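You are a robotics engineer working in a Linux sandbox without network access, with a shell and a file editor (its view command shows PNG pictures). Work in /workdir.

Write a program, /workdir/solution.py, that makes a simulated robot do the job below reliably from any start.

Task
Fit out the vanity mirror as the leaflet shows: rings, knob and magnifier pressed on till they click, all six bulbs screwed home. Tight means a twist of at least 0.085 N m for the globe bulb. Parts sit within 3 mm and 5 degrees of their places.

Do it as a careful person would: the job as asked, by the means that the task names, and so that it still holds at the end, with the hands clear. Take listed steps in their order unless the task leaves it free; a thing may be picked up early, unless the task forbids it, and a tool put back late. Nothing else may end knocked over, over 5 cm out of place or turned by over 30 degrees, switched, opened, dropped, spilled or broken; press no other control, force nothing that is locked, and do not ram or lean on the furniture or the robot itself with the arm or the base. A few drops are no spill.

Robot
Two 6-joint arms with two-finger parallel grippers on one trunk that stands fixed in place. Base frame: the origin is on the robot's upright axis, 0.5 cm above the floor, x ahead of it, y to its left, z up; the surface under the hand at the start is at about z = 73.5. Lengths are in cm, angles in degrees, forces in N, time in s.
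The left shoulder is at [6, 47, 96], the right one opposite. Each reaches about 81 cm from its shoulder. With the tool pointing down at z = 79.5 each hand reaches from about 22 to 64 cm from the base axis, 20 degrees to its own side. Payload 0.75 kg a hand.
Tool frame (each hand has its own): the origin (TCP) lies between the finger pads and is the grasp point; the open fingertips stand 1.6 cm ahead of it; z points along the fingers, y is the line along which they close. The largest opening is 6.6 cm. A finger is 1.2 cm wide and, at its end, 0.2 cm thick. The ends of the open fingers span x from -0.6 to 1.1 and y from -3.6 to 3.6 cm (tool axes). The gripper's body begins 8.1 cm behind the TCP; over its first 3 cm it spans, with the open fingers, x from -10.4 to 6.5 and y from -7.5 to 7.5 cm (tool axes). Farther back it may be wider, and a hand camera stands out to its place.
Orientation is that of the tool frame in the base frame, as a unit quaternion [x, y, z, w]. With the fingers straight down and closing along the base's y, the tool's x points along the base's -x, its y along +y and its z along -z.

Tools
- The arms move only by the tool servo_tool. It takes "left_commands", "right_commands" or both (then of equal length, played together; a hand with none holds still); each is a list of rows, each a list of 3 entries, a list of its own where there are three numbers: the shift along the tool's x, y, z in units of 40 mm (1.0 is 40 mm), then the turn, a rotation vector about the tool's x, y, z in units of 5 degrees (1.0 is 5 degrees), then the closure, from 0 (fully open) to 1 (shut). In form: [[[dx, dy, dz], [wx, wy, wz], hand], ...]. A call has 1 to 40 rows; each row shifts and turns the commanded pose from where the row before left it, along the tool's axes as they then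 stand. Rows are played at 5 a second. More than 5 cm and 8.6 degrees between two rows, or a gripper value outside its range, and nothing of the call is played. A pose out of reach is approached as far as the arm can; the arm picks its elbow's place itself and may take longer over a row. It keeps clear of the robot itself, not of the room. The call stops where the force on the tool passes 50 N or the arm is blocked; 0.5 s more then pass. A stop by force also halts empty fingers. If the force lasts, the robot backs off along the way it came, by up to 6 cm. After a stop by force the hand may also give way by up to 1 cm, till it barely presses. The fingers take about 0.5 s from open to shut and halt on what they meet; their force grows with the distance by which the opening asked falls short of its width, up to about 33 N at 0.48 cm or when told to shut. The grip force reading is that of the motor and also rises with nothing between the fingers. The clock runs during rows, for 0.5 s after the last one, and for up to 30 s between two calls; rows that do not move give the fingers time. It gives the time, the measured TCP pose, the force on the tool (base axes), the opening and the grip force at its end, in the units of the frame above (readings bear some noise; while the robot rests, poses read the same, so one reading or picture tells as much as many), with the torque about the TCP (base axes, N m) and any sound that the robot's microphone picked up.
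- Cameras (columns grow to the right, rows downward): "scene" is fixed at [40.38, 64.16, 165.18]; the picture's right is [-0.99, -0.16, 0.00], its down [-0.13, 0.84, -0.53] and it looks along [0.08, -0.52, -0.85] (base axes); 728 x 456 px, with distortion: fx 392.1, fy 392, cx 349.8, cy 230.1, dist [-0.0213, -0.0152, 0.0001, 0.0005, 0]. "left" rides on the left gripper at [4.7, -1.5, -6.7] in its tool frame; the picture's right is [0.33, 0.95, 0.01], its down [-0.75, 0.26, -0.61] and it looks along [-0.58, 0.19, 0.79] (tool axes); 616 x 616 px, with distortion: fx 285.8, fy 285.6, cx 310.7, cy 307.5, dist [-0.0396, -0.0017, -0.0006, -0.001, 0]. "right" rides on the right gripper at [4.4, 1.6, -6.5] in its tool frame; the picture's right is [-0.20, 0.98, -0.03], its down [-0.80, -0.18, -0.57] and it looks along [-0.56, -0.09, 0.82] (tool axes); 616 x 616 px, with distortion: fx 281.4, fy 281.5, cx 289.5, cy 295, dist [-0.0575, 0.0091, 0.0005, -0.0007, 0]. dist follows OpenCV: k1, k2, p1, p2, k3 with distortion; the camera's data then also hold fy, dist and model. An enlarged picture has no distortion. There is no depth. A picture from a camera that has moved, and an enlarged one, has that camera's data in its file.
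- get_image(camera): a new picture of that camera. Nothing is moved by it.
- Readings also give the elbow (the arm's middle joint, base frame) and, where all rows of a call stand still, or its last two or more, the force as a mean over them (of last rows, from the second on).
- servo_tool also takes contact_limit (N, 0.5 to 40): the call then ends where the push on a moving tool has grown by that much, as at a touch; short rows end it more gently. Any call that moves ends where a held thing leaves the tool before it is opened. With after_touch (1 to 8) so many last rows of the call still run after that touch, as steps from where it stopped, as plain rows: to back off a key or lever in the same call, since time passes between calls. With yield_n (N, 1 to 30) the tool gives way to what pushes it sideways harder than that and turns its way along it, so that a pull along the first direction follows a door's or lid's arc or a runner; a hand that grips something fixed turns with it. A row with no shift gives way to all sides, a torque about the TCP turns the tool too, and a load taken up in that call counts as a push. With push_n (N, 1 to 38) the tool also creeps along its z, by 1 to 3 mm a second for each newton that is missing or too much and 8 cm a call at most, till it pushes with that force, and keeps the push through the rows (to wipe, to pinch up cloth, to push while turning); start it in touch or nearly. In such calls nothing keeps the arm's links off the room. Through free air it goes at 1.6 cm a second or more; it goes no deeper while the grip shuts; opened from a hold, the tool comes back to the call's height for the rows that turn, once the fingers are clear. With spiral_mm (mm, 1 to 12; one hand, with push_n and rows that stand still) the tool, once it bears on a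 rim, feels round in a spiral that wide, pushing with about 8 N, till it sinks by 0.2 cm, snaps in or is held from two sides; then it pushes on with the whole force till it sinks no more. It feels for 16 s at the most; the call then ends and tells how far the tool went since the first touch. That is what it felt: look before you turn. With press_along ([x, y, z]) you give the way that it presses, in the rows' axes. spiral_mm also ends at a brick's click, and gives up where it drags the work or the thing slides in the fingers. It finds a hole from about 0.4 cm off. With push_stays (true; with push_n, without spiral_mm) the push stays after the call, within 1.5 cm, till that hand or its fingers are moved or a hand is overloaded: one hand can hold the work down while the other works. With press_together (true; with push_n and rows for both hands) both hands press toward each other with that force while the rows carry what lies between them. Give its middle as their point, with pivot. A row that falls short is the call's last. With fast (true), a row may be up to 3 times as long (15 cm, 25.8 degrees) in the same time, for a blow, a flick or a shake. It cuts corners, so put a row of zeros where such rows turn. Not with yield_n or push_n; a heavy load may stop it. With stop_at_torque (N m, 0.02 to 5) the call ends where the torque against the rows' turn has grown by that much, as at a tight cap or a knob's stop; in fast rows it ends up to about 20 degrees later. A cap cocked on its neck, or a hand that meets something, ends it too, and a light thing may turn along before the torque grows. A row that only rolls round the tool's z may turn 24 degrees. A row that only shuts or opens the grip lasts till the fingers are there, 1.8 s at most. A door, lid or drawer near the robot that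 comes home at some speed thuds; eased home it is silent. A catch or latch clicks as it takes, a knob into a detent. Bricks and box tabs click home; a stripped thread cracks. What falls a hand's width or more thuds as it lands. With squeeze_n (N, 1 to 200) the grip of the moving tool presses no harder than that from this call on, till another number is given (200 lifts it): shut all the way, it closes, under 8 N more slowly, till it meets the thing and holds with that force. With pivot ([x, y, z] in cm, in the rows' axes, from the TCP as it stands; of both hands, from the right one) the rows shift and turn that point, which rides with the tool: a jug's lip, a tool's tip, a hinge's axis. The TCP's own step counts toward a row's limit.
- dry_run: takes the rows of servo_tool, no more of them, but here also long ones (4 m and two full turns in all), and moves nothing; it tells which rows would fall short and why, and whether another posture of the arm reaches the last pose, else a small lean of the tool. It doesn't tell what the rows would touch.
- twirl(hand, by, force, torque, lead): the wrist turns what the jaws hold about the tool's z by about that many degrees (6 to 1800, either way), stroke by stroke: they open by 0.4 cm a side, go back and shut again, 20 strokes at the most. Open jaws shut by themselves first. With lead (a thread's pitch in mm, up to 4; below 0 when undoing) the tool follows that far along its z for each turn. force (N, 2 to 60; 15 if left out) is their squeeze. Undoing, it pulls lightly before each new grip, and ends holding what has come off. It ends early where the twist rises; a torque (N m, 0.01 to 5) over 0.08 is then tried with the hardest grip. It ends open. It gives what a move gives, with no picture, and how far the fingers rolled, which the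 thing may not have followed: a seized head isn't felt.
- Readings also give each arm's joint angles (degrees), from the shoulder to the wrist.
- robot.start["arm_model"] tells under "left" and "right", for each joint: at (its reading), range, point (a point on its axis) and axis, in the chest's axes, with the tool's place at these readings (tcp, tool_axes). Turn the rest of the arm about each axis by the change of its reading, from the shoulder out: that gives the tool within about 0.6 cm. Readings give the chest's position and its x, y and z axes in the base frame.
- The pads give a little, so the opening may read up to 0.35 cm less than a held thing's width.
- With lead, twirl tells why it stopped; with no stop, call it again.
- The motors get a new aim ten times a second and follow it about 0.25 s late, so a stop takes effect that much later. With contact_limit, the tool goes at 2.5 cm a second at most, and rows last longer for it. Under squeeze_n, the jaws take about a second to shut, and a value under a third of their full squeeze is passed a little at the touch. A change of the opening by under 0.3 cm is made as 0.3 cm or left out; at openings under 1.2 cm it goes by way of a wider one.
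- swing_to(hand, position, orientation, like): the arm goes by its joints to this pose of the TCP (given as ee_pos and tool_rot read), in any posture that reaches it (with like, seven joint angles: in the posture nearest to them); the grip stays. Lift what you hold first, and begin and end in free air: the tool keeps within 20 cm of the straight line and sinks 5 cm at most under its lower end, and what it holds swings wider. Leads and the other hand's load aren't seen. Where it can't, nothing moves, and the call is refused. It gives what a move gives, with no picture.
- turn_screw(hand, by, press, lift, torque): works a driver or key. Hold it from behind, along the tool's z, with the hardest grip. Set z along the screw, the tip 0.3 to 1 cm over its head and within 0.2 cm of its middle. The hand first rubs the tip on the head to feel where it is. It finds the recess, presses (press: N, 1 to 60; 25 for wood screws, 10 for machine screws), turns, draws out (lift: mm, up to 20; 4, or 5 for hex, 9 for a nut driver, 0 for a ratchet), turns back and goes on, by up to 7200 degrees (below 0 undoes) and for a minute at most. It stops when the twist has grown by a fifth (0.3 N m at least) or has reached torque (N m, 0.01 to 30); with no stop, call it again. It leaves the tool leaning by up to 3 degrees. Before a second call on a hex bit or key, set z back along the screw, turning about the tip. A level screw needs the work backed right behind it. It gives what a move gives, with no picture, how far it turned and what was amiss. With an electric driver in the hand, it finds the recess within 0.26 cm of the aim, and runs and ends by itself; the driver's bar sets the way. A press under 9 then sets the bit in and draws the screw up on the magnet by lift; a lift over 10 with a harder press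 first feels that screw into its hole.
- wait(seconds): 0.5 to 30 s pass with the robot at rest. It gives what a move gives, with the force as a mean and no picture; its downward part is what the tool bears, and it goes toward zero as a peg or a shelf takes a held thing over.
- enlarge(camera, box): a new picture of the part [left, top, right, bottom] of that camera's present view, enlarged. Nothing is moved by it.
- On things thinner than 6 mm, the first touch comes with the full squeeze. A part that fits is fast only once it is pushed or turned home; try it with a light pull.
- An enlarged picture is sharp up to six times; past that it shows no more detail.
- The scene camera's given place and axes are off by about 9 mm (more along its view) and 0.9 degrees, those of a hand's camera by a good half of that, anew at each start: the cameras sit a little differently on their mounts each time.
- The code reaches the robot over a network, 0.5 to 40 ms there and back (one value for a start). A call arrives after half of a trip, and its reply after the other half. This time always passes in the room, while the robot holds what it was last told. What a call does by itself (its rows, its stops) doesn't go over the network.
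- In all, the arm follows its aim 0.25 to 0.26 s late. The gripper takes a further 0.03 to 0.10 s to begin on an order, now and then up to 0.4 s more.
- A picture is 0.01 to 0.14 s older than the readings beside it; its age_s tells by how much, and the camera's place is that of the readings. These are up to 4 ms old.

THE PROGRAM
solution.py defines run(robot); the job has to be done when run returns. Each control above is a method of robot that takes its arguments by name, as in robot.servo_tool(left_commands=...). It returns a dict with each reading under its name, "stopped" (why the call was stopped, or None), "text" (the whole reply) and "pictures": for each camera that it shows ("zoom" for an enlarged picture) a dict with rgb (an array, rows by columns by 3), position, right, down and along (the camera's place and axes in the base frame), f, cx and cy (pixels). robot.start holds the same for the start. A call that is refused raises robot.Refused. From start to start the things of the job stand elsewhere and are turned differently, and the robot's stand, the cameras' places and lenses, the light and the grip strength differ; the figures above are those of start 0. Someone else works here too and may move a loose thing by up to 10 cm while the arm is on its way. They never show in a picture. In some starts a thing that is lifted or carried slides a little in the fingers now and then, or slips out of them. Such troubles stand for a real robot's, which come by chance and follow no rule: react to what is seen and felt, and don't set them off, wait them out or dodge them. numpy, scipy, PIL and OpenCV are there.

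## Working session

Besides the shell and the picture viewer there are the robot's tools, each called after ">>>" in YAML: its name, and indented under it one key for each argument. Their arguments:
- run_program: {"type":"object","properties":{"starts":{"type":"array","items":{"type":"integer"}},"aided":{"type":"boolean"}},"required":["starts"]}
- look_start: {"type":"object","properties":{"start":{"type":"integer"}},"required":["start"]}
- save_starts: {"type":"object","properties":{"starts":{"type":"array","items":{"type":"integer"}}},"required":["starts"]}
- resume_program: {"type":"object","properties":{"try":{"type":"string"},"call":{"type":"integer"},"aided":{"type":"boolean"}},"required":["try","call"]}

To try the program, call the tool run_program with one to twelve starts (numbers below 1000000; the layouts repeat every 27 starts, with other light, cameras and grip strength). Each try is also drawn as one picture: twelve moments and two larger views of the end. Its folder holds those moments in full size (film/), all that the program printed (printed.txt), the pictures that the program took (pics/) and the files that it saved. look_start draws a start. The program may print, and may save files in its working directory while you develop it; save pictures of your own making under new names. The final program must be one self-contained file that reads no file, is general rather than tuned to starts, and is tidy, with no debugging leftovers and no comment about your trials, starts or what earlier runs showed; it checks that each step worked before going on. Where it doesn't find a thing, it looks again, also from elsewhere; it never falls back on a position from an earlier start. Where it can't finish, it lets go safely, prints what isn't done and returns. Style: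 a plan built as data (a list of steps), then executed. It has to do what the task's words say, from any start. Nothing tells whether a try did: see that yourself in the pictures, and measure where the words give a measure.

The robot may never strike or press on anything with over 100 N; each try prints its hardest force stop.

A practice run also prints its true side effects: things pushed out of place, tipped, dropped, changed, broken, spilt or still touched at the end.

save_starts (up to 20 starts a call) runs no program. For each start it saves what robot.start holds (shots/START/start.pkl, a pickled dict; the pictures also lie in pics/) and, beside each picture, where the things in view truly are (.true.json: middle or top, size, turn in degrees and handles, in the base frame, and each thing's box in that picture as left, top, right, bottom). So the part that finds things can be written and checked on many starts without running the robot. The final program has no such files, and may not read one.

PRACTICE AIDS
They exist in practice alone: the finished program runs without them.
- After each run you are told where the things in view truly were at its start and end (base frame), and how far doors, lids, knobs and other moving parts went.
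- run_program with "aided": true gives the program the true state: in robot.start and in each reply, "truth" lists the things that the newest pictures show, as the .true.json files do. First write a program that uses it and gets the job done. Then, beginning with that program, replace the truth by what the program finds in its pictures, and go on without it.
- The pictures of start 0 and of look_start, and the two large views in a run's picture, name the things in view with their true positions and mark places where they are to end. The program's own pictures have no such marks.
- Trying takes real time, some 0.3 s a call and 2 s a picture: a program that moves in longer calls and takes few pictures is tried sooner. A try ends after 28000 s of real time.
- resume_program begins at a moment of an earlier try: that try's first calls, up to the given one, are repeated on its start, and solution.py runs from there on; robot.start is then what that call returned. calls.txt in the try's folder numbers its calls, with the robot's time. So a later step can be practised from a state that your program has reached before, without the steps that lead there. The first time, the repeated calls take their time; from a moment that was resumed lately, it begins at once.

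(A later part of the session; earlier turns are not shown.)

```bash
cd /workdir && cat src/c_shapes.py src/f_search.py
```

```text
# ---------------------------------------------------------------- shapes

FULL_OPENING, TIP_AHEAD = 6.6, 1.6

# The mirror's frame lies in the middle of its top face; the pegs are on the side of negative y.
PLATE_HALF, PLATE_HEIGHT, PLATE_ROUNDING = (15.0, 13.5), 2.6, 0.4
SOCKETS = [np.array([x, y, 0.0]) for x in (-11.6, 11.6) for y in (-8.0, 0.5, 9.0)]
SOCKET_RADIUS, SOCKET_HEIGHT = 1.0, 1.6
THICK_PEG, THIN_PEG, PEG_HEIGHT = np.array([-3.5, -10.0, 0.0]), np.array([4.0, -10.0, 0.0]), 1.0
SOCKET_BODY = lathe((SOCKET_RADIUS, 0.0), (SOCKET_RADIUS, SOCKET_HEIGHT))
PLATE_TOP = np.transpose(combinations((-PLATE_HALF[0], PLATE_HALF[0]), (-PLATE_HALF[1], PLATE_HALF[1]), (0.0,)))
GLASS_CORNERS = np.array([[-8.3, -6.4, 0.0], [8.3, -6.4, 0.0], [8.3, 12.2, 0.0], [-8.3, 12.2, 0.0]])


def finger_corners(sign, opening):
    """The two corners of a fingertip, and the way their edges run for each cm toward the wrist."""
    face = sign * opening / 2.0
    near, far = np.array([0.945, face + sign * 0.02, TIP_AHEAD]), np.array([-0.095, face, TIP_AHEAD])
    return near, far, np.array([0.192, sign * 0.46, -1.0]), np.array([-0.341, sign * 0.09, -1.0])


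def open_fingers(view, tool):
    contours = []
    for sign in (-1.0, 1.0):
        near, far, near_edge, far_edge = finger_corners(sign, FULL_OPENING)
        inside = np.array([0.0, sign * 3.9, 0.5])
        for points in (segment(near + 0.35 * near_edge, near + 2.6 * near_edge, 14),
                       segment(far + 0.35 * far_edge, far + 3.1 * far_edge, 14),
                       segment(0.65 * near + 0.35 * far, 0.12 * near + 0.88 * far, 6)):
            contours += curve(view, tool, points, points - inside, GREY)
    return contours


def cover_fingers(view, tool, opening):
    for sign in (-1.0, 1.0):
        near, far, near_edge, far_edge = finger_corners(sign, opening)
        back = np.linspace(0.0, 9.0, 10)[:, None]
        view.cover(tool(np.r_[near + back * near_edge, far + back * far_edge]))
        knuckle = [[x, near[1] + sign * y, z] for x, y, z in
                   ((1.8, 0.3, -2.0), (1.9, 2.6, -2.0), (1.0, 4.2, -2.2), (2.4, 0.3, -6.0), (2.4, 4.0, -6.0),
                    (-2.5, 4.5, -6.0), (-2.5, 0.8, -6.0))]
        view.cover(tool(knuckle))


def plate_contours(view, pose):
    """The plate's rounded rim and the edges of its glass."""
    eye = pose.inverse()(view.pose.p)
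    contours = []
    for axis, other in ((0, 1), (1, 0)):
        for sign in (-1.0, 1.0):
            outward, along = sign * np.eye(3)[axis], np.eye(3)[other]
            facing = eye @ outward > PLATE_HALF[axis]
            height = 0.6 - PLATE_HEIGHT if facing else -PLATE_ROUNDING
            core = outward * (PLATE_HALF[axis] - PLATE_ROUNDING) + Z * height
            grazing = unit(np.cross(along, eye - core))
            grazing *= np.sign(grazing @ outward)
            reach = along * (PLATE_HALF[other] - 1.0)
            points = segment(core - reach, core + reach, 64) + PLATE_ROUNDING * grazing
            contours += curve(view, pose, points, grazing, -RED, 0.2 if facing else 0.7)
    for start, end in zip(GLASS_CORNERS, np.roll(GLASS_CORNERS, -1, axis=0)):
        points = segment(start, end, 46)[1:-1]
        contours += curve(view, pose, points, np.cross(unit(end - start), Z), ANY_CHANGE, 0.5)
    return contours


# The frame of a ring, the knob or the magnifier lies in the middle of its under side.
RING_BODY = lathe((1.9, 0.0), (1.9, 1.0), (1.6, 1.3))
KNOB_BODY = lathe((1.3, 0.0), (1.3, 1.65), (1.15, 1.8))
MAGNIFIER_BODY = lathe((2.7, 0.0), (2.7, 1.38), (2.58, 1.5))


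def ring_contours(view, pose):
    """The edges of a ring's top; its wall mirrors the table."""
    return (outline(view, pose, lathe((1.9, 1.0), (1.6, 1.3)), ANY_CHANGE) + rim(view, pose, 1.03, 1.3, ANY_CHANGE)
            + rim(view, pose, 1.6, 1.3, ANY_CHANGE, 0.5, facing=0.0))


def raised_ring_contours(view, pose):
    whole = outline(view, pose, RING_BODY, ANY_CHANGE)
    if pose.inverse()(view.pose.p)[2] < 2.0:
        return whole + rim(view, pose, 1.9, 1.0, ANY_CHANGE, facing=0.3) + rim(view, pose, 1.9, 0.0, ANY_CHANGE, facing=0.3)
    return ring_contours(view, pose) + [c.only(c.points[:, 2] < 0.9) for c in whole]


def knob_contours(view, pose):
    return outline(view, pose, KNOB_BODY, GREEN) + rim(view, pose, 1.15, 1.8, ANY_CHANGE, 0.2, facing=0.3)


def magnifier_contours(view, pose):
    wall = [c.only(c.points[:, 2] < 1.3) for c in outline(view, pose, MAGNIFIER_BODY, GREEN)]
    top = [c.only(c.points[:, 2] >= 1.3) for c in outline(view, pose, MAGNIFIER_BODY, ANY_CHANGE, 0.5)]
    return wall + top + rim(view, pose, 2.46, 1.5, ANY_CHANGE)


# A bulb's frame lies in the middle of its globe, with the thread along negative z.
GLOBE_RADIUS, BULB_TIP = 1.99, np.array([0.0, 0.0, -4.5])
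NECK, THREAD = lathe((1.12, -1.65), (0.85, -2.6)), lathe((0.67, -2.6), (0.67, -4.1), (0.3, -4.5))
GLOBE = lathe(*((GLOBE_RADIUS * math.cos(a), GLOBE_RADIUS * math.sin(a)) for a in np.linspace(-1.3, 1.3, 7)), count=24)


def globe_contours(view, pose, channel=ANY_CHANGE):
    eye = pose.inverse()(view.pose.p)
    share = min(GLOBE_RADIUS / norm(eye), 0.9)
    points = GLOBE_RADIUS * circle(math.sqrt(1.0 - share ** 2), share, 48) @ turn_between(Z, eye).T
    points = np.r_[points[-1:], points, points[:1]]
    return [c.only(c.points[:, 2] > -1.45) for c in curve(view, pose, points, points, channel)]


def base_contours(view, pose):
    """The outlines of a bulb's neck and thread, where the bulb itself doesn't hide them."""
    eye = pose.inverse()(view.pose.p)

    def beside_globe(points):
        rays = points - eye
        return np.linalg.norm(np.cross(rays, eye), axis=1) > (GLOBE_RADIUS + 0.1) * np.linalg.norm(rays, axis=1)

    contours = [c.only(beside_globe(c.points) & (c.points[:, 2] < -1.7) & (np.maximum(c.points[:, 2], eye[2]) > -2.59))
                for c in outline(view, pose, NECK, ANY_CHANGE)]
    return contours + [c.only(beside_globe(c.points) & (c.points[:, 2] < -3.0))
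                       for c in outline(view, pose, THREAD, ANY_CHANGE, 0.3)]


def bulb_contours(view, pose):
    return globe_contours(view, pose) + base_contours(view, pose)


def finger_points(opening):
    """Points on the fingers' outside."""
    return np.array([[x, sign * (opening / 2.0 + y), TIP_AHEAD - back]
                     for back in (0.0, 0.8, 1.7, 2.8, 4.2, 5.8, 7.5) for sign in (-1.0, 1.0)
                     for x in (max(-0.1 - 0.34 * back, -2.5), 0.95 + 0.19 * back)
                     for y in (0.0, min(0.2 + 0.46 * back, 3.6))])


def box_points(*spans):
    """Points on the outside of a box, about 2.5 cm apart."""
    points = np.transpose(combinations(*(np.linspace(low, high, round((high - low) / 2.5) + 1) for low, high in spans)))
    return points[np.any((points == points.min(0)) | (points == points.max(0)), axis=1)]


# The gripper's rail, its bracket, its linkage, the camera and the wrist.
GRIPPER_BODY = np.concatenate([box_points((-2.8, 2.8), (-7.8, 7.8), (-9.5, -6.8)),
                               box_points((-10.7, -5.0), (-3.4, 3.4), (-12.5, -7.8)),
                               box_points((4.5, 6.8), (-6.0, 6.0), (-11.0, -7.8)),
                               box_points((3.6, 5.8), (-2.6, 2.6), (-7.8, -6.0)),
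                               np.transpose(combinations((-3.8, 0.0, 3.8), (-3.8, 0.0, 3.8), (-15.0, -19.0, -23.5)))])


# ---------------------------------------------------------------- searching the table

CELL, CHART_CORNER, CHART_SIZE = 0.5, np.array([10.0, -75.0]), (190, 300)
CHART = CHART_CORNER + CELL * np.stack(np.indices(CHART_SIZE), -1)
USUAL_TABLE = 74.0

# Rectangles (left, near, right, far, weight) in a thing's own frame; each is laid over those before it.
MIRROR_PATCHES = [(-18.0, -16.5, 18.0, 16.5, -1.0), (-15.0, -13.5, 15.0, 13.5, 1.0), (-8.3, -6.4, 8.3, 12.2, -0.3)]
RACK_PATCHES = [(-8.0, -11.5, 8.0, 11.5, -1.0), (-6.2, -9.7, 6.2, 9.7, 1.0)]
LEAFLET_PATCHES = [(-4.0, -25.0, 2.0, 25.0, -1.0), (0.0, -21.0, 4.0, 21.0, 1.0)]


def chart_points(height):
    return np.dstack([CHART, np.broadcast_to(height, CHART_SIZE)])


def look_up(view, points, farthest=75.0):
    """The colours at these points, and whether the view shows them from near enough."""
    uv = view.project(points)
    near = (view.depth(points) > 1.0) & (np.linalg.norm(points - view.pose.p, axis=-1) < farthest)
    return view.sample(uv), view.shows(uv) & near


def colours_at(views, points):
    sights = [look_up(view, points, 55.0) for view in views]
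    return np.concatenate([colours[shown] for colours, shown in sights])


class Palette:
    """How one camera shows the green table and the mirror's white frame."""

    def __init__(self, views):
        colours = colours_at(views, chart_points(USUAL_TABLE))
        colours = colours[colours[:, 1] > 40.0]
        greenness = colours[:, 1] / (colours[:, 0] + 1.0)
        self.table = np.median(colours[greenness > np.percentile(greenness, 70)], axis=0)
        self.white = self.table * [2.2, 1.8, 2.0]

    def tones(self, colours):
        """How green these colours are, the table being 1, and how much yellower and lighter than white."""
        red, green, blue = np.moveaxis(np.log((colours + 8.0) / (self.white + 8.0)), -1, 0)
        table = np.log((self.table + 8.0) / (self.white + 8.0))
        return (green - red) / max(table[1] - table[0], 0.08), red - blue, green


def greenish(green, yellow, light):
    return ramp(green, 0.35, 0.65) * ramp(light, -1.7, -1.4)


def whitish(green, yellow, light):
    return ramp(green, 0.65, 0.4) * ramp(yellow, 0.45, 0.3) * ramp(light, -0.5, -0.25)


def golden(green, yellow, light):
    return ramp(green, 0.0, -0.4) * ramp(yellow, 0.15, 0.3)


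def gleaming(green, yellow, light):
    return np.maximum(golden(green, yellow, light), ramp(green, 0.65, 0.4) * ramp(light, -0.3, -0.1))


def black(green, yellow, light):
    return ramp(green, 0.9, 0.6) * ramp(yellow, 0.45, 0.3) * ramp(light, -0.55, -0.85)


def shaded(green, yellow, light):
    return ramp(light, -0.25, -0.5)


def glassy(green, yellow, light):
    return ramp(green, 0.65, 0.4) * ramp(yellow, 0.5, 0.35)


def chart_of(views, height, likeness):
    """A plan of the level at this height: 1 where the views show the likeness, -1 where they don't."""
    total, count = np.zeros(CHART_SIZE), np.zeros(CHART_SIZE)
    for view in views:
        colours, shown = look_up(view, chart_points(height))
        total += shown * (2.0 * likeness(*view.arm.palette.tones(colours)) - 1.0)
        count += shown
    return total / np.maximum(count, 1.0)


def best_place(chart, patches, yaws, height):
    """The upright pose at which the patches match the chart best, and how well, up to 1."""
    half = int(np.linalg.norm(np.abs(patches[0][:4]).reshape(2, 2).max(0)) / CELL) + 2
    offsets = CELL * (np.stack(np.indices((2 * half + 1,) * 2), -1) - half)
    best = (None, -1.0)
    for yaw in yaws:
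        local, kernel = offsets @ turn(Z * yaw)[:2, :2], np.zeros(offsets.shape[:2])
        for *corners, weight in patches:
            kernel[np.all((local >= corners[:2]) & (local <= corners[2:]), axis=-1)] = weight
        match = cv2.filter2D(chart, -1, kernel / np.abs(kernel).sum(), borderType=cv2.BORDER_CONSTANT)
        if match.max() > best[1]:
            best = (upright([*CHART.reshape(-1, 2)[match.argmax()], height], yaw), match.max())
    return best


def search_mirror(view, shape, height, covariance):
    """The best fit of the mirror anywhere in the view."""
    place, _ = best_place(chart_of([view], height, whitish), MIRROR_PATCHES, range(0, 360, 6), height)
    starts = [place @ upright(np.zeros(3), yaw) for yaw in (0.0, 90.0, 180.0, 270.0)]
    fits = [fit_pose(view, shape, start, covariance, (24, 18, 14, 10, 8, 6, 4, 3, 2, 2)) for start in starts]
    return max(fits, key=lambda fit: fit.support)


# ---------------------------------------------------------------- kinds of parts

RAYS = circle(1.0, 0.0, 12)


def disc_probes(kind, places, eye):
    """For an upright round part at each place: pairs of points just inside and just outside its outline,
    and a point on its near wall."""
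    beyond = (places - eye)[:, :2] @ RAYS[:, :2].T > 0.0
    return (places[:, None] + (kind.radius - 0.45) * RAYS + Z * kind.height,
            places[:, None] + (kind.radius + 0.6) * RAYS + Z * kind.height * beyond[..., None],
            places + kind.radius * units((eye - places) * [1, 1, 0]) + Z * kind.height / 2.0)


def ring_probes(kind, places, eye):
    return *disc_probes(kind, places, eye)[:2], places + Z * kind.height


def wall_probes(kind, places, eye):
    """Points on the near wall, each paired with one on the top and one beyond the wall's mirror image."""
    rays = (spin(Z, np.linspace(-65.0, 65.0, 7)) @ units((eye - places) * [1, 1, 0]).T).transpose(2, 0, 1)
    wall, top = places[:, None] + kind.radius * rays + Z * kind.height / 2.0, places + Z * kind.height
    return np.tile(wall, (1, 2, 1)), np.hstack([top[:, None] + (kind.radius - 0.9) * rays, wall - 2.2 * Z + 0.5 * rays]), top


def globe_probes(kind, places, eye):
    across = np.cross(places - eye, X)
    rays = RAYS[:, :2] @ units(np.stack([across, np.cross(places - eye, across)], 1))
    return places[:, None] + (kind.radius - 0.6) * rays, places[:, None] + (kind.radius + 0.6) * rays, places


@dataclass(frozen=True, eq=False)
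class Kind:
    """`lying`, `entering` and `resting` are the heights of the part's frame: over the table, and over the
    mirror as it meets its peg or socket and when it has slid on."""
    name: str
    radius: float
    height: float
    body: np.ndarray
    contours: object
    probes: object
    likenesses: tuple
    distinctness: float
    lying: float
    entering: float
    resting: float
    squeeze: float

    @property
    def opening(self):
        return min(2.0 * self.radius + 1.2, FULL_OPENING)

    @property
    def raised_contours(self):
        return raised_ring_contours if self is RING else self.contours

    def fills(self, opening):
        return -0.65 < opening - 2.0 * self.radius < 0.2


MAGNIFIER = Kind("magnifier", 2.7, 1.5, MAGNIFIER_BODY, magnifier_contours, wall_probes, (black, glassy), 0.11,
                 0.0, 1.0, 0.1, 200)
KNOB = Kind("knob", 1.3, 1.8, KNOB_BODY, knob_contours, disc_probes, (black, black), 0.33, 0.0, 1.0, 0.1, 200)
RING = Kind("ring", 1.9, 1.3, RING_BODY, ring_contours, ring_probes, (gleaming, shaded), 0.33, 0.0, 1.6, 0.1, 200)
BULB = Kind("bulb", GLOBE_RADIUS, 2.0, GLOBE, bulb_contours, globe_probes, (whitish, whitish), 0.33, 2.0, 6.1, 5.45, 14)
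PARTS = ((MAGNIFIER, 1), (KNOB, 1), (RING, len(SOCKETS)), (BULB, len(SOCKETS)))
LYING_TILT, SCREWED_HOME, THREAD_PITCH = 78.0, 4.58, 0.282


def evidence_of(kind, views, support, searched):
    """For each searched cell of the chart, how much the views look as if such a part lay there."""
    places = chart_points(support + kind.lying)[searched]
    total, count = np.zeros(CHART_SIZE), np.full(CHART_SIZE, 0.15)
    for view in views:
        inner, outer, mark = kind.probes(kind, places, view.pose.p)
        (inside, shown), tones = look_up(view, inner, 65.0), view.arm.palette.tones
        likeness = kind.likenesses[0](*tones(inside)) * shown
        likeness *= 0.4 + 0.6 * kind.likenesses[1](*tones(look_up(view, mark)[0]))[:, None]
        likely, score = likeness.mean(1) > 0.2, np.zeros(len(places))
        edge = np.tanh(np.linalg.norm(inside[likely] - look_up(view, outer[likely])[0], axis=-1) / 30.0)
        score[likely] = np.sum(likeness[likely] * edge, axis=1) / shown[likely].sum(1)
        scores, weights = np.zeros(CHART_SIZE), np.zeros(CHART_SIZE)
        scores[searched] = score
        weights[searched] = ramp(shown.mean(1), 0.7, 1.0) * (35.0 / np.linalg.norm(places - view.pose.p, axis=1)) ** 2
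        total += weights * 0.5 * (scores + cv2.dilate(scores, np.ones((3, 3))))
        count += weights
    return total / count


def nearest_views(views, position):
    views = [view for view in views if look_up(view, position + circle(2.5, 0.0, 12))[1].mean() > 0.8]
    return sorted(views, key=lambda view: norm(view.pose.p - position))[:5]


def distinctness(kind, views, pose):
    """How clearly the views show the outline of such a part near this pose."""
    shape = globe_contours if kind is BULB else kind.contours
    return sum(contrast(view, shape, best_shift(view, shape, pose, [X, Y], 0.7, 1.0), np.zeros((1, 3)), 1.5)[0]
               for view in views) / max(len(views), 1)


def bulb_at(position, top_heading, tilt):
    rotation = spin(Z, top_heading) @ spin(Y, tilt)
    return Pose(rotation, position + np.zeros(rotation.shape[:-1]))


def base_scores(view, poses):
    """How well the view shows a bulb's base at each of these poses: by its edges, and by the table it hides."""
    axis = poses(segment(-2.3 * Z, -4.0 * Z, 6))
    colours, shown = look_up(view, axis)
    green = np.mean(shown * greenish(*view.arm.palette.tones(colours)), axis=1)
    gap = max(1.5, 0.12 * view.pixels_per_cm(poses.p[0]))
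    edges = [contrast(view, base_contours, poses[k], np.zeros((1, 3)), gap)[0] for k in range(len(poses.p))]
    return np.array(edges) - 0.3 * green


def globe_centre(views, position):
    """Where the views' lines of sight to the globe near this position meet."""
    weights, sums = np.eye(3) * 0.01, position * 0.01
    for view in views:
        start = best_shift(view, globe_contours, upright(position), view.pose.R.T[:2], 1.4, 1.5)
        fit = fit_pose(view, globe_contours, start, spread([0.8] * 3, [0.1] * 3), (3, 2, 2))
        ray = unit(fit.pose.p - view.pose.p)
        weight = (np.eye(3) - 0.9 * np.outer(ray, ray)) * fit.support ** 4
        weights, sums = weights + weight, sums + weight @ fit.pose.p
    return np.linalg.solve(weights, sums)
```

```bash
cd /workdir && cat src/g_bench.py src/h_routes.py
```

```text
# ---------------------------------------------------------------- the bench

PLATFORM = np.transpose(combinations((-20.0, 19.5), (-62.0, 62.0), (83.5,)))
RACK_TOP = np.transpose(combinations((-6.3, 6.3), (-9.8, 9.8), (2.1,)))
# The leaflet's frame lies in the middle of its front foot; it leans back along x.
LEAFLET_LAYERS = [np.transpose(combinations((0.365 * (top - 2.0) - 0.8, 21.0), (-22.0, 22.0), (top,)))
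                  for top in np.arange(2.0, 29.0, 2.0)]
SWEEP = [posture + WAIST * waist for posture, waists in
         ((TUCKED, (45, -10)), (FOLDED, (0, 30, 60)), (STRETCHED, (60, 45, 30, 15, 0))) for waist in waists]
OTHER_VIEWPOINTS = np.array([[0, 0, 0, 0, 0, 0], [7, -6, 8, 0, 0, 25], [-8, 4, -6, 0, -6, -25]])


@dataclass(eq=False)
class Part:
    kind: Kind
    pose: Pose

    def solids(self):
        if self.kind is not BULB:
            return [self.pose(self.kind.body)]
        return [self.pose.p + circle(radius, height, 24) for radius, height in ((2.0, 0.9), (1.75, 1.5), (1.3, 2.0))]

    def base(self, girth=1.0):
        return [self.pose(points * [girth, girth, 1.0]) for points in (NECK, THREAD) if self.kind is BULB]

    def outside(self):
        return [self.pose(self.kind.body)] + self.base()


@dataclass(eq=False)
class Step:
    """One part to be fitted: `placed` once it is on its peg or socket, `askew` if it has to come off again,
    `done` once it is fast."""
    kind: Kind
    seat: np.ndarray
    placed: bool = False
    done: bool = False
    askew: bool = False


def cells_of(points, cell=CELL):
    return np.round((np.asarray(points)[..., :2] - CHART_CORNER) / cell).astype(np.int32)


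def paint(chart, points, value, cell=CELL):
    """Fills the convex outline of these points in a chart."""
    cv2.fillConvexPoly(chart, cv2.convexHull(cells_of(points, cell)[:, ::-1].copy()), float(value))


def disc(radius):
    return cv2.getStructuringElement(cv2.MORPH_ELLIPSE, (2 * round(radius) + 1,) * 2)


class Terrain:
    """The height of everything on the table, widened by each of some margins."""

    FINE, MARGINS, PRICES = CELL / 2.0, (0.25, 0.75, 1.25, 2.0), (np.inf, 6.0, 2.0, 0.7)

    def __init__(self, table, solids):
        heights = np.full(2 * np.array(CHART_SIZE), table, np.float32)
        for points in sorted(solids, key=lambda points: points[:, 2].max()):
            paint(heights, points, points[:, 2].max(), self.FINE)
        self.layers = np.dstack([cv2.dilate(heights, disc(margin / self.FINE)) for margin in self.MARGINS])

    def gaps(self, points):
        """How far each point is above each layer."""
        cells = np.clip(cells_of(points, self.FINE), 0, np.array(self.layers.shape[:2]) - 1)
        return points[..., 2:] - self.layers[cells[..., 0], cells[..., 1]]

    def cramp(self, tools, opening):
        """A price for how near the gripper comes to things at each tool pose; infinite if it would touch."""
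        near = np.any(self.gaps(tools(finger_points(opening))) < 0.0, axis=-2)
        near |= np.any(self.gaps(tools(GRIPPER_BODY)) < self.MARGINS, axis=-2)
        return np.where(near, self.PRICES, 0.0).max(-1)

    def hazard(self, way):
        """A price for how near to things a body passes, given its points at each stage of its way."""
        return np.sum(np.maximum(1.5 - self.gaps(way).min(1), 0.0) @ [10.0, 3.0, 1.0, 0.5])


class Bench:
    """The two arms and what they have seen of the table."""

    def __init__(self, robot):
        self.calibration = Calibration()
        self.arms = [Arm(robot, hand, self.calibration) for hand in SIDE]
        self.plan, self.loose, self.missed, self.setbacks = [], [], [], 0
        self.rack = self.leaflet = self.on_table = None

    @property
    def mirror(self):
        return self.calibration.mirror()

    @property
    def table(self):
        return self.mirror.p[2] - PLATE_HEIGHT

    @property
    def clicked(self):
        return any(arm.clicked for arm in self.arms)

    def mounted(self, plan=None):
        return [Part(step.kind, self.mirror @ upright(step.seat + Z * self.height_of(step)))
                for step in plan or self.plan if step.placed]

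    @staticmethod
    def height_of(step):
        return SCREWED_HOME if step.kind is BULB and step.done else step.kind.resting

    def terrain(self, without=None, plan=None, headroom=0.2):
        """The terrain as it is, or with another plan. Of the part `without`, which is to be gripped, only the
        core of a bulb's base counts."""
        things = [self.mirror(SOCKET_BODY + socket) for socket in SOCKETS]
        things += [self.mirror(peg + circle(0.5, PEG_HEIGHT)) for peg in (THIN_PEG, THICK_PEG)]
        for part in self.loose + self.mounted(plan):
            things += part.base(0.6) if part is without else part.base() + part.solids()
        things += [self.rack(RACK_TOP)] if self.rack else []
        things += [self.leaflet(layer) for layer in LEAFLET_LAYERS] if self.leaflet else []
        return Terrain(self.table, [PLATFORM, self.mirror(PLATE_TOP)] + [points + Z * headroom for points in things])

    def supports(self):
        """A chart of the heights on which a part can lie."""
        heights = np.full(CHART_SIZE, self.table)
        for points in ([self.rack(RACK_TOP)] if self.rack else []) + [self.mirror(PLATE_TOP)]:
            paint(heights, points, points[0, 2])
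        return heights

    # ------------------------------------------------------------ following the mirror

    def mirror_contours(self, view, pose):
        contours = plate_contours(view, pose)
        placed = [step for step in self.plan if step.placed]
        for socket in SOCKETS:
            if not any(step.seat is socket for step in placed):
                contours += outline(view, pose, SOCKET_BODY + socket, BLUE)
        for step in placed:
            if step.kind is RING:
                contours += outline(view, pose, RING_BODY + step.seat, ANY_CHANGE, 0.6)
            elif step.kind is not BULB:
                contours += outline(view, pose, step.kind.body + step.seat, BLUE)
        return contours

    def hide(self, view, held=None):
        """Places a view and marks in it what stands in front of the mirror."""
        view.place()
        for part in self.loose + self.mounted():
            if part.kind is BULB:
                view.cover(part.pose(GLOBE), 4)
                view.cover(part.pose(np.r_[NECK, THREAD]) if part in self.loose else part.pose(NECK))
        if held is not None:
            for points in held.outside():
                view.cover(points, 6)

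    def follow_mirror(self, view, held=None):
        """Fits the mirror to a view, searching ever more widely, and learns from it. Tells whether it was found."""
        self.hide(view, held)
        expected, shape = self.mirror, self.mirror_contours
        doubt = self.calibration.expectation(view.arm.hand, view.q)
        deviation = math.sqrt(doubt[0, 0] + doubt[1, 1])
        loose = 9.0 * doubt + spread(1.0, 1.0, 0.0, 0.0, 0.0, 4.0)
        start = best_shift(view, shape, expected, [X, Y], np.clip(3.0 * deviation, 0.3, 2.5))
        fit = fit_pose(view, shape, expected, 9.0 * doubt, (8, 6, 4, 3, 2, 2), start)
        if fit.support < 0.75:
            starts = [best_shift(view, shape, expected @ upright(np.zeros(3), yaw), [X, Y], 2.0, 3.0) for yaw in (0, -3, 3)]
            fits = [fit_pose(view, shape, expected, loose, (18, 14, 10, 8, 6, 4, 3, 2, 2), start) for start in starts]
            fit = max([fit] + fits, key=lambda other: other.support * (other.matches > 80) + 0.1 * (other is fit))
        if fit.support < 0.6:
            fit = search_mirror(view, shape, expected.p[2], loose)
            fit.support *= fit.matches > 220
        if fit.support < 0.6 or fit.matches < 25:
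            return False
        miss = expected.step_to(fit.pose)
        self.calibration.loosen_mirror(2.0 * max(norm(miss[:2]) - 3.0 * deviation, 0.0),
                                       2.0 * max(abs(miss[5]) - 3.0 * math.sqrt(doubt[5, 5]), 0.0))
        self.calibration.learn(view.arm.hand, view.q, fit)
        view.place()
        return True

    def faces_mirror(self, view):
        return look_up(view, self.mirror(box_points((-13.0, 13.0), (-11.0, 11.0), (0.0, 0.0))), 55.0)[1].mean() > 0.5

    def blindness(self, arm, tools):
        """A price for how few of the mirror's corners and sockets the camera faces at each of these tool poses."""
        cameras = tools @ arm.mount
        rays = (self.mirror(np.r_[PLATE_TOP, GLASS_CORNERS, SOCKETS]) - cameras.p[..., None, :]) @ cameras.R
        return 2.0 * ramp(np.sum(np.abs(rays[..., :2]).max(-1) < 0.9 * rays[..., 2], axis=-1), 8.0, 1.0)

    # ------------------------------------------------------------ looking over the table

    def sweep(self, arm):
        views = []
        for posture in SWEEP:
            arm.swing(posture + OTHER_VIEWPOINTS[max(self.setbacks - 1, 0) % len(OTHER_VIEWPOINTS)])
            views.append(arm.look())
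        arm.swing(HOME)
        return views

    def get_to_know(self):
        """Finds the mirror, calibrates each arm on it and takes stock of the table."""
        views = []
        for arm in self.arms:
            arm.jump(HOME)
        for arm in self.arms:
            own = self.sweep(arm)
            if arm.find_mount(own) < 0.5:
                raise Trouble(f"the {arm.hand} camera does not show its fingers")
            for view in own:
                view.place()
            arm.palette = Palette(own)
            views += own
        self.find_mirror(views)
        for arm in self.arms:
            for back, height, lean, roll in ((14.0, 13.0, 0.0, 50.0), (14.0, 13.0, 0.0, -50.0), (8.0, 12.0, 30.0, 0.0)):
                toward = outward(arm.hand, self.mirror.p)
                pose = leaning(upright(self.mirror.p, toward)([-back, 0.0, height]), toward, lean, roll)
                if np.isfinite(arm.strain(pose)):
                    arm.swing(arm.joints(pose))
                    self.follow_mirror(arm.look())
            arm.swing(HOME)
        self.take_stock(views)

    def find_mirror(self, views):
        height, fits = USUAL_TABLE + PLATE_HEIGHT, []
        for view in views:
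            view.place()
            fits.append(search_mirror(view, self.mirror_contours, height, spread([1.5] * 3, [4.0] * 3)))
        merits = [fit.matches * (fit.support > 0.7) for fit in fits]
        if max(merits) < 180:
            raise Trouble("the mirror is nowhere to be seen")
        best = fits[np.argmax(merits)].pose
        self.calibration.place_mirror(upright([*best.p[:2], height], heading(best.R[:, 0])), [3.0, 3.0, 0.8, 6.0])
        for k in np.argsort(merits)[::-1]:
            if merits[k] >= 180:
                self.follow_mirror(views[k])

    def survey(self):
        """Looks over the whole table again, starting with both arms at home."""
        self.loose, views = [], [view for arm in self.arms for view in self.sweep(arm)]
        self.calibration.loosen_mirror(0.3, 1.0)
        for view in views:
            if self.faces_mirror(view):
                self.follow_mirror(view)
        self.take_stock(views)

    def take_stock(self, views):
        """Finds the table's outline, the leaflet, the rack and the parts that are not yet fast."""
        self.loose = []
        for view in views:
            self.hide(view)
        for arm in self.arms:
            frame = self.mirror(np.concatenate([segment([x, -12.5, 0.0], [x, 12.5, 0.0], 20) for x in (-14.2, 14.2)]))
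            whites = colours_at([view for view in views if view.arm is arm], frame)
            arm.palette.white = np.median(whites, axis=0) if len(whites) > 10 else arm.palette.white
        self.rack, green = self.find_rack(views), chart_of(views, self.table, greenish) > 0.3
        _, labels, stats, _ = cv2.connectedComponentsWithStats(cv2.morphologyEx(np.uint8(green), cv2.MORPH_OPEN, disc(2)))
        large = 1 + np.flatnonzero(stats[1:, cv2.CC_STAT_AREA] > 600)
        self.on_table = np.zeros(CHART_SIZE, np.uint8)
        paint(self.on_table, np.r_[CHART[np.isin(labels, large)], self.mirror(PLATE_TOP)[:, :2]], 1)
        self.leaflet = self.find_leaflet(views)
        for step in self.plan:
            step.placed = step.done or self.sits_on_seat(step, views)
            if step.placed and step.askew:
                step.placed = False
                self.loose.append(Part(step.kind, self.mirror @ upright(step.seat + 0.5 * Z)))
                self.missed.append(self.loose[-1])
        searched = cv2.dilate(self.on_table, disc(2))
        for points in [self.mirror(seat + circle(2.0, 0.0)) for seat in SOCKETS] + [p.solids()[0] for p in self.mounted()]:
            paint(searched, points, 0)
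        for view in views:
            self.hide(view)
            if self.leaflet:
                view.cover(self.leaflet(np.r_[LEAFLET_LAYERS[0] * [1, 1, 0] + X, LEAFLET_LAYERS[-1][:2]]))
        self.find_parts(views, searched > 0)

    def find_rack(self, views):
        place, match = best_place(chart_of(views, self.table + 2.1, golden), RACK_PATCHES, range(0, 180, 2), self.table)
        return place if match > 0.5 else None

    def find_leaflet(self, views):
        for view in views:
            for points in [self.mirror(np.r_[PLATE_TOP, PLATE_TOP - Z * PLATE_HEIGHT])]:
                view.cover(points, 5)
        chart = -chart_of(views, self.table, greenish) * cv2.erode(self.on_table, disc(3))
        place, match = best_place(chart, LEAFLET_PATCHES, range(-40, 41, 2), self.table)
        return place if match > 0.3 else None

    def sits_on_seat(self, step, views):
        for view in views:
            view.place()
        kind, marks = step.kind, []
        pose = self.mirror @ upright(step.seat + Z * (kind.resting - 0.4 * (kind is BULB)))
        shape = globe_contours if kind is BULB else kind.contours
        for view in nearest_views(views, pose.p)[:3]:
            if kind is RING:
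                tones = view.arm.palette.tones(look_up(view, pose(circle(1.75, 1.1)))[0])
                marks.append(0.8 * np.mean(golden(*tones) + 1.0 - whitish(*tones)))
            else:
                start = best_shift(view, shape, pose, [Z, np.zeros(3)], 0.5, 1.0)
                marks.append(fit_pose(view, shape, start, spread([0.15] * 3, [0.1] * 3), (3, 2, 2)).support)
        return np.mean(marks) > (0.5 if step.placed else 0.62) if marks else step.placed

    def misses_at(self, kind, position):
        return sum(part.kind is kind and norm(part.pose.p - position) < 1.5 for part in self.missed)

    def find_parts(self, views, searched):
        """Takes the likeliest place of any kind of part that is still wanted, again and again. The more
        setbacks there were, the fainter a sign will do, but not where a close look has twice shown nothing."""
        leniency = 1.0 - 0.1 * max(self.setbacks - 2, 0)
        wanted = {kind: count - sum(part.kind is kind for part in self.loose + self.mounted()) for kind, count in PARTS}
        supports = self.supports()
        evidence = {kind: evidence_of(kind, views, supports, searched) * np.where(supports > self.table, 0.8, 1.0)
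                    for kind in wanted if wanted[kind]}
        self.evidence = evidence  # DEV
        while any(wanted.values()):
            kind = max((kind for kind in wanted if wanted[kind]), key=lambda kind: evidence[kind].max())
            cell = np.unravel_index(evidence[kind].argmax(), CHART_SIZE)
            if evidence[kind][cell] < 0.35 * leniency:
                break
            pose = upright(np.r_[CHART[cell], supports[cell] + kind.lying])
            clearness = evidence[kind][cell] * distinctness(kind, nearest_views(views, pose.p), pose)
            if clearness < kind.distinctness * leniency ** 2 or self.misses_at(kind, pose.p) > 1:
                paint(evidence[kind], pose(circle(1.5, 0.0)), 0.0)
                continue
            self.loose.append(Part(kind, self.lie_of_bulb(views, pose.p) if kind is BULB else pose))
            self.loose[-1].ev = evidence[kind][cell]  # DEV
            wanted[kind] -= 1
            for other, chart in evidence.items():
                paint(chart, pose(circle(0.85 * (kind.radius + other.radius), 0.0)), 0.0)

    def support_under(self, points):
        cells = np.clip(cells_of(points), 0, np.array(CHART_SIZE) - 1)
        return self.supports()[cells[..., 0], cells[..., 1]]

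    def lie_of_bulb(self, views, position, before=None):
        """The pose of a bulb whose globe is about here, by where the nearest views show its base."""
        views = nearest_views(views, position)
        if before is None:
            position = globe_centre(views, globe_centre(views, position))
        floor = self.support_under(position)
        if self.table < floor < self.mirror.p[2] and position[2] - floor > 2.55:
            return upright(position)
        poses = bulb_at(position, *combinations(range(0, 360, 8), (30.0, 54.0, LYING_TILT, 102.0)))
        threads = poses(THREAD[::6])
        scores = -0.1 * ramp(np.abs((threads[..., 2] - self.support_under(threads)).min(1) - 0.3), 0.5, 1.2)
        if before is not None:
            scores += 0.25 * (poses.R[:, :, 2] @ before.R[:, 2] > 0.97)
        for view in views:
            centre = fit_pose(view, globe_contours, upright(position), spread([0.3] * 3, [0.1] * 3), (5, 3, 2)).pose.p
            scores += base_scores(view, poses.shifted(centre - position)) / len(views)
        return poses[scores.argmax()]


# ---------------------------------------------------------------- choosing holds and routes

LEANS, LONG_LEANS, YAWS = (0, 10, 20, 30, 38, 45, 52), tuple(range(24, 61, 4)), np.arange(0.0, 360.0, 15.0)
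TIP_CORNERS = np.array([[-0.095, 0.0, TIP_AHEAD], [0.945, 0.0, TIP_AHEAD]])
ON_THE_GLASS = np.transpose(combinations((-3.5, 0.0, 3.5), (-1.5, 3.0, 7.5), (0.0,)))
RELAY_PRICE, DETOUR_PRICE, FARTHEST_REACH = 6.0, 40.0, 76.0
# How much nearer to the fingertips a part is taken, how much room is kept over other things, and the price.
BOLDNESS = [(0.0, 0.2, 0.0), (0.5, 0.2, 2.5), (0.9, 0.2, 4.5), (0.7, -0.1, 7.0), (0.9, -0.4, 9.0)]


@dataclass
class Move:
    """An arm takes a part by `hold`, its tool pose in the part's frame, to a seat or to the pose `relay`."""
    cost: float
    arm: Arm
    part: Part
    hold: Pose
    relay: Pose = None


def anchored(rotations, own_point, position):
    """The tool poses with these rotations that have a point of their own at this position."""
    return Pose(rotations, position - (rotations @ own_point[..., None])[..., 0])


def hovering(tools):
    return tools.shifted(1.5 * Z - 3.5 * tools.R[..., 2])


def lean_of(tools):
    return np.degrees(np.arccos(np.clip(-tools.R[..., 2, 2], -1.0, 1.0)))


def holds_on(kind, pose, towards=YAWS, stretch=0.0):
    """The tool poses that grip a part which lies like this, in the part's frame. With `stretch` they take it
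    that much nearer to the fingertips and lean more."""
    leans = LONG_LEANS if stretch else LEANS
    if kind is BULB:
        rotations = leaning(pose.p, *combinations(towards, leans, range(0, 360, 10 if stretch else 20))).R
        holds = pose.inverse() @ anchored(rotations, np.array([0.35, 0.0, 0.3 + stretch]), pose.p)
        return holds[np.abs(holds.R[:, 2, 1]) < 0.7 + 0.16 * stretch * (holds.R[:, 2, 2] < 0.3)]
    towards, leans = combinations(towards, (-30, -15) + leans)
    holds = anchored(leaning(pose.p, towards, leans).R, [0.42, 0.0, 1.2] + 0.004 * leans[:, None] * X, np.zeros(3))
    return holds.shifted(Z * ((0.2 + 0.3 * stretch) * kind.height - holds(TIP_CORNERS)[..., 2:].min(1)))


def efforts(arm, tools, opening, terrain):
    """How awkward it is to come down to each of these tool poses; infinite where it can't be done."""
    leans = lean_of(tools)
    costs = np.where(leans < 66.0, arm.strain(tools) + (leans / 35.0) ** 2 + 6.0 * ramp(leans, 45.0, 66.0) ** 2, np.inf)
    for more in (lambda poses: 0.3 * arm.strain(poses.shifted(6.0 * Z)), lambda poses: terrain.cramp(poses, opening),
                 lambda poses: 0.5 * terrain.cramp(hovering(poses), FULL_OPENING)):
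        usable = np.isfinite(costs)
        costs[usable] += more(tools[usable])
    return costs


def some_usable(holds, costs, count):
    """The cheapest of the holds, and others spread evenly over all that are usable."""
    order = np.argsort(costs)[:np.isfinite(costs).sum()]
    chosen = order[np.unique((np.linspace(0.0, 0.999, count) ** 2 * len(order)).astype(int))] if len(order) else order
    return holds[chosen], costs[chosen]


class Router:
    """Finds the easiest way to bring a part to a step's seat: straight, or by laying it down once between."""

    def __init__(self, bench, step):
        self.bench, self.kind, self.terrain = bench, step.kind, bench.terrain()
        self.seats = upright(bench.mirror(step.seat) + Z * step.kind.resting, YAWS)

    def seating(self, arm, holds, slack=0.0):
        """The effort of seating the part by each hold, for each yaw. A bulb's base has to face the camera."""
        base = -holds.R[:, 2]
        fitting = (base[:, 0] > 0.55 - slack) & (np.abs(base[:, 1]) < 0.35 + slack) | (self.kind is not BULB)
        costs, tools = np.full((len(base), len(YAWS)), np.inf), self.seats @ holds[fitting][:, None]
        costs[fitting] = efforts(arm, tools, self.kind.opening, self.terrain) + self.bench.blindness(arm, tools.shifted(3.0 * Z))
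        return costs

    def seating_rotation(self, arm):
        """The tool's rotation in which the arm seats most easily what it carries."""
        hold = arm.load.pose.inverse()
        costs = self.seating(arm, hold[None], slack=0.15)[0]
        if not np.isfinite(costs).any():
            raise Trouble(f"the {self.kind.name} sits badly in the fingers")
        return (self.seats[costs.argmin()] @ hold).R

    def lying_at(self, place):
        position, yaws = place + Z * self.kind.lying, YAWS[::2]
        return bulb_at(position, yaws, LYING_TILT) if self.kind is BULB else upright(position, yaws)

    def free_places(self):
        bench = self.bench
        bare = (self.terrain.layers[::2, ::2, 0] < bench.table + 0.1) & (bench.on_table > 0)
        free = cv2.erode(np.uint8(bare), disc(6.5 / CELL))[::6, ::6] > 0
        places = [place for place in chart_points(bench.table)[::6, ::6][free]
                  if 25.0 < min(radius(hand, place) for hand in SIDE) < 58.0]
        return places[::len(places) // 24 + 1] + [place for place in bench.mirror(ON_THE_GLASS)
                                                  if all(norm(flat(part.pose.p - place)) > 9.0 for part in bench.loose)]

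    def picks_of(self, part, plan=None):
        """For each arm that can take the part, usable holds and their efforts. Where there are few, bolder
        ones are added."""
        picks = []
        for arm in self.bench.arms:
            outwards = outward(arm.hand, part.pose.p) + np.arange(-60.0, 61.0, 4.0)
            for stretch, headroom, price in BOLDNESS * (radius(arm.hand, part.pose.p) < FARTHEST_REACH):
                holds = holds_on(self.kind, part.pose, outwards if stretch else YAWS, stretch)
                costs = price + efforts(arm, part.pose @ holds, self.kind.opening, self.bench.terrain(part, plan, headroom))
                usable = np.isfinite(costs)
                picks += [(arm, part, holds[usable], costs[usable])] * bool(usable.any())
                if usable.sum() > (20 if self.kind is BULB else 0):
                    break
        return picks

    def best_move(self):
        """Parts that lie at the seat, or that the finished mirror would wall in, are taken first."""
        parts = [part for part in self.bench.loose if part.kind is self.kind]
        finished = [replace(step, placed=True, done=True) for step in self.bench.plan]
        walled_in = [part for part in parts if all(costs.min() > 9.0 for *_, costs in self.picks_of(part, finished))]
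        at_seat = [part for part in parts if norm(flat(part.pose.p - self.seats.p[0])) < 2.0 * self.kind.radius + 1.0]
        for some in (at_seat, walled_in, parts):
            moves = [move for move in self.moves(some) if move.cost < (np.inf if some is parts else DETOUR_PRICE)]
            if moves:
                return min(moves, key=lambda move: move.cost)
        raise Trouble(f"no {self.kind.name} lies where it can be taken")

    def moves(self, parts):
        picks, moves = [pick for part in parts for pick in self.picks_of(part)], []
        for arm, part, holds, costs in picks:
            costs = costs + self.seating(arm, holds).min(1)
            moves.append(Move(costs.min(), arm, part, holds[costs.argmin()]))
        if picks and min(move.cost for move in moves) > RELAY_PRICE + 3.0:
            onward = self.onward()
            for arm, part, holds, costs in sorted(picks, key=lambda pick: pick[3].min())[:4]:
                moves += self.relays(arm, part, *some_usable(holds, costs, 100), onward)
        return moves

    def onward(self):
        """For each free place, the ways in which the part can lie there and the effort from there to its seat."""
        holds, onward = holds_on(self.kind, self.lying_at(np.zeros(3))[0]), []
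        usable = [(arm, *some_usable(holds, self.seating(arm, holds).min(1), 120)) for arm in self.bench.arms]
        if not any(len(seating) for _, _, seating in usable):
            raise Trouble(f"the {self.kind.name}'s place is out of reach")
        for place in self.free_places():
            poses = self.lying_at(place)
            costs = np.full(len(poses.p), DETOUR_PRICE + 0.3 * norm(place - self.seats.p[0]))
            for arm, own, seating in usable:
                picking = efforts(arm, poses[:, None] @ own, self.kind.opening, self.terrain)
                costs = np.minimum(costs, np.min(picking + seating, axis=1, initial=np.inf))
            onward.append((poses, costs))
        return onward

    def relays(self, arm, part, holds, picking, onward):
        moves = []
        for poses, rest in onward:
            costs = picking + efforts(arm, poses[:, None] @ holds, self.kind.opening, self.terrain) + rest[:, None]
            lie, hold = np.unravel_index(costs.argmin(), costs.shape)
            moves.append(Move(costs.min() + RELAY_PRICE, arm, part, holds[hold], poses[lie]))
        return moves

    def resting_place(self, arm):
        """The pose in which the arm can lay down most easily what it carries; where that has slid far in the
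        fingers, a little higher or tilted."""
        hold, spins = arm.load.pose.inverse(), upright(np.zeros(3), YAWS[::2])
        lies = [self.lying_at(place)[:, None] @ spins for place in self.free_places()]
        for lift, tilt in ((0.0, 0.0), (0.5, 0.0), (0.5, 20.0), (0.5, -20.0), (1.2, 0.0), (1.2, 40.0), (1.2, -40.0)):
            poses = [lie.shifted(Z * lift) @ Pose(turn(hold.R[:, 1] * tilt), np.zeros(3)) for lie in lies]
            costs = np.array([efforts(arm, pose @ hold, self.kind.opening, self.terrain) for pose in poses])
            if np.isfinite(costs).any():
                place, *lie = np.unravel_index(costs.argmin(), costs.shape)
                return poses[place][tuple(lie)]
        raise Trouble(f"there is no room to lay the {self.kind.name} down")
```

```bash
cd /workdir && grep -h "Setback" runs/02[2-9]*/printed.txt runs/03[25]*/printed.txt | sed 's/row [0-9]*//' | cut -c1-110 | sort | uniq -c | sort -rn; grep -l "left the" runs/02[2-9]*/printed.txt runs/03[25]*/printed.txt; ls -d runs/022* runs/027* runs/028* runs/032* runs/035* | wc -l; for r in 272 292; do echo == $r; python tmp/an.py 035_start$r 0 2000 > tmp/tr_$r.txt; grep -n "recover" tmp/tr_$r.txt; done
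```

```text
     12 Setback: no bulb lies within reach
     11 Setback: the ring is no longer where it was
     11 Setback: the ring does not go on
     10 Setback: no ring lies where it can be taken
      8 Setback: the ring did not click
      7 Setback: the ring sits badly in the fingers
      7 Setback: the magnifier is no longer where it was
      7 Setback: the knob is no longer where it was
      6 Setback: the fingers missed the ring
      6 Setback: the bulb sits badly in the fingers
      5 Setback: the bulb is not in its socket
      5 Setback: no bulb lies where it can be taken
      4 Setback: the magnifier does not go on
      4 Setback: the left arm cannot reach that far
      3 Setback: there is no room to lay the ring down
      3 Setback: the mirror is not where it was
      2 Setback: the fingers missed the bulb
      2 Setback: the bulb does not go on
      1 Setback: the ring sits askew
      1 Setback: the right arm was stopped: stopped in  (right hand): the held thing left the tool; the commanded pose
      1 Setback: the right arm was stopped: stopped in  (right hand): the arm was blocked; the commanded pose is now t
      1 Setback: the left arm was stopped: stopped in  (left hand): the held thing left the tool; the commanded pose i
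      1 Setback: the knob does not go on
      1 Setback: the fingers missed the magnifier
      1 Setback: the bulb does not get tight
      1 Setback: no magnifier lies within reach
      1 Setback: no magnifier lies where it can be taken
runs/027_start238/printed.txt
runs/035_start273/printed.txt
46
== 272
109:268   recover
== 292
47:150   recover
81:255   recover
```

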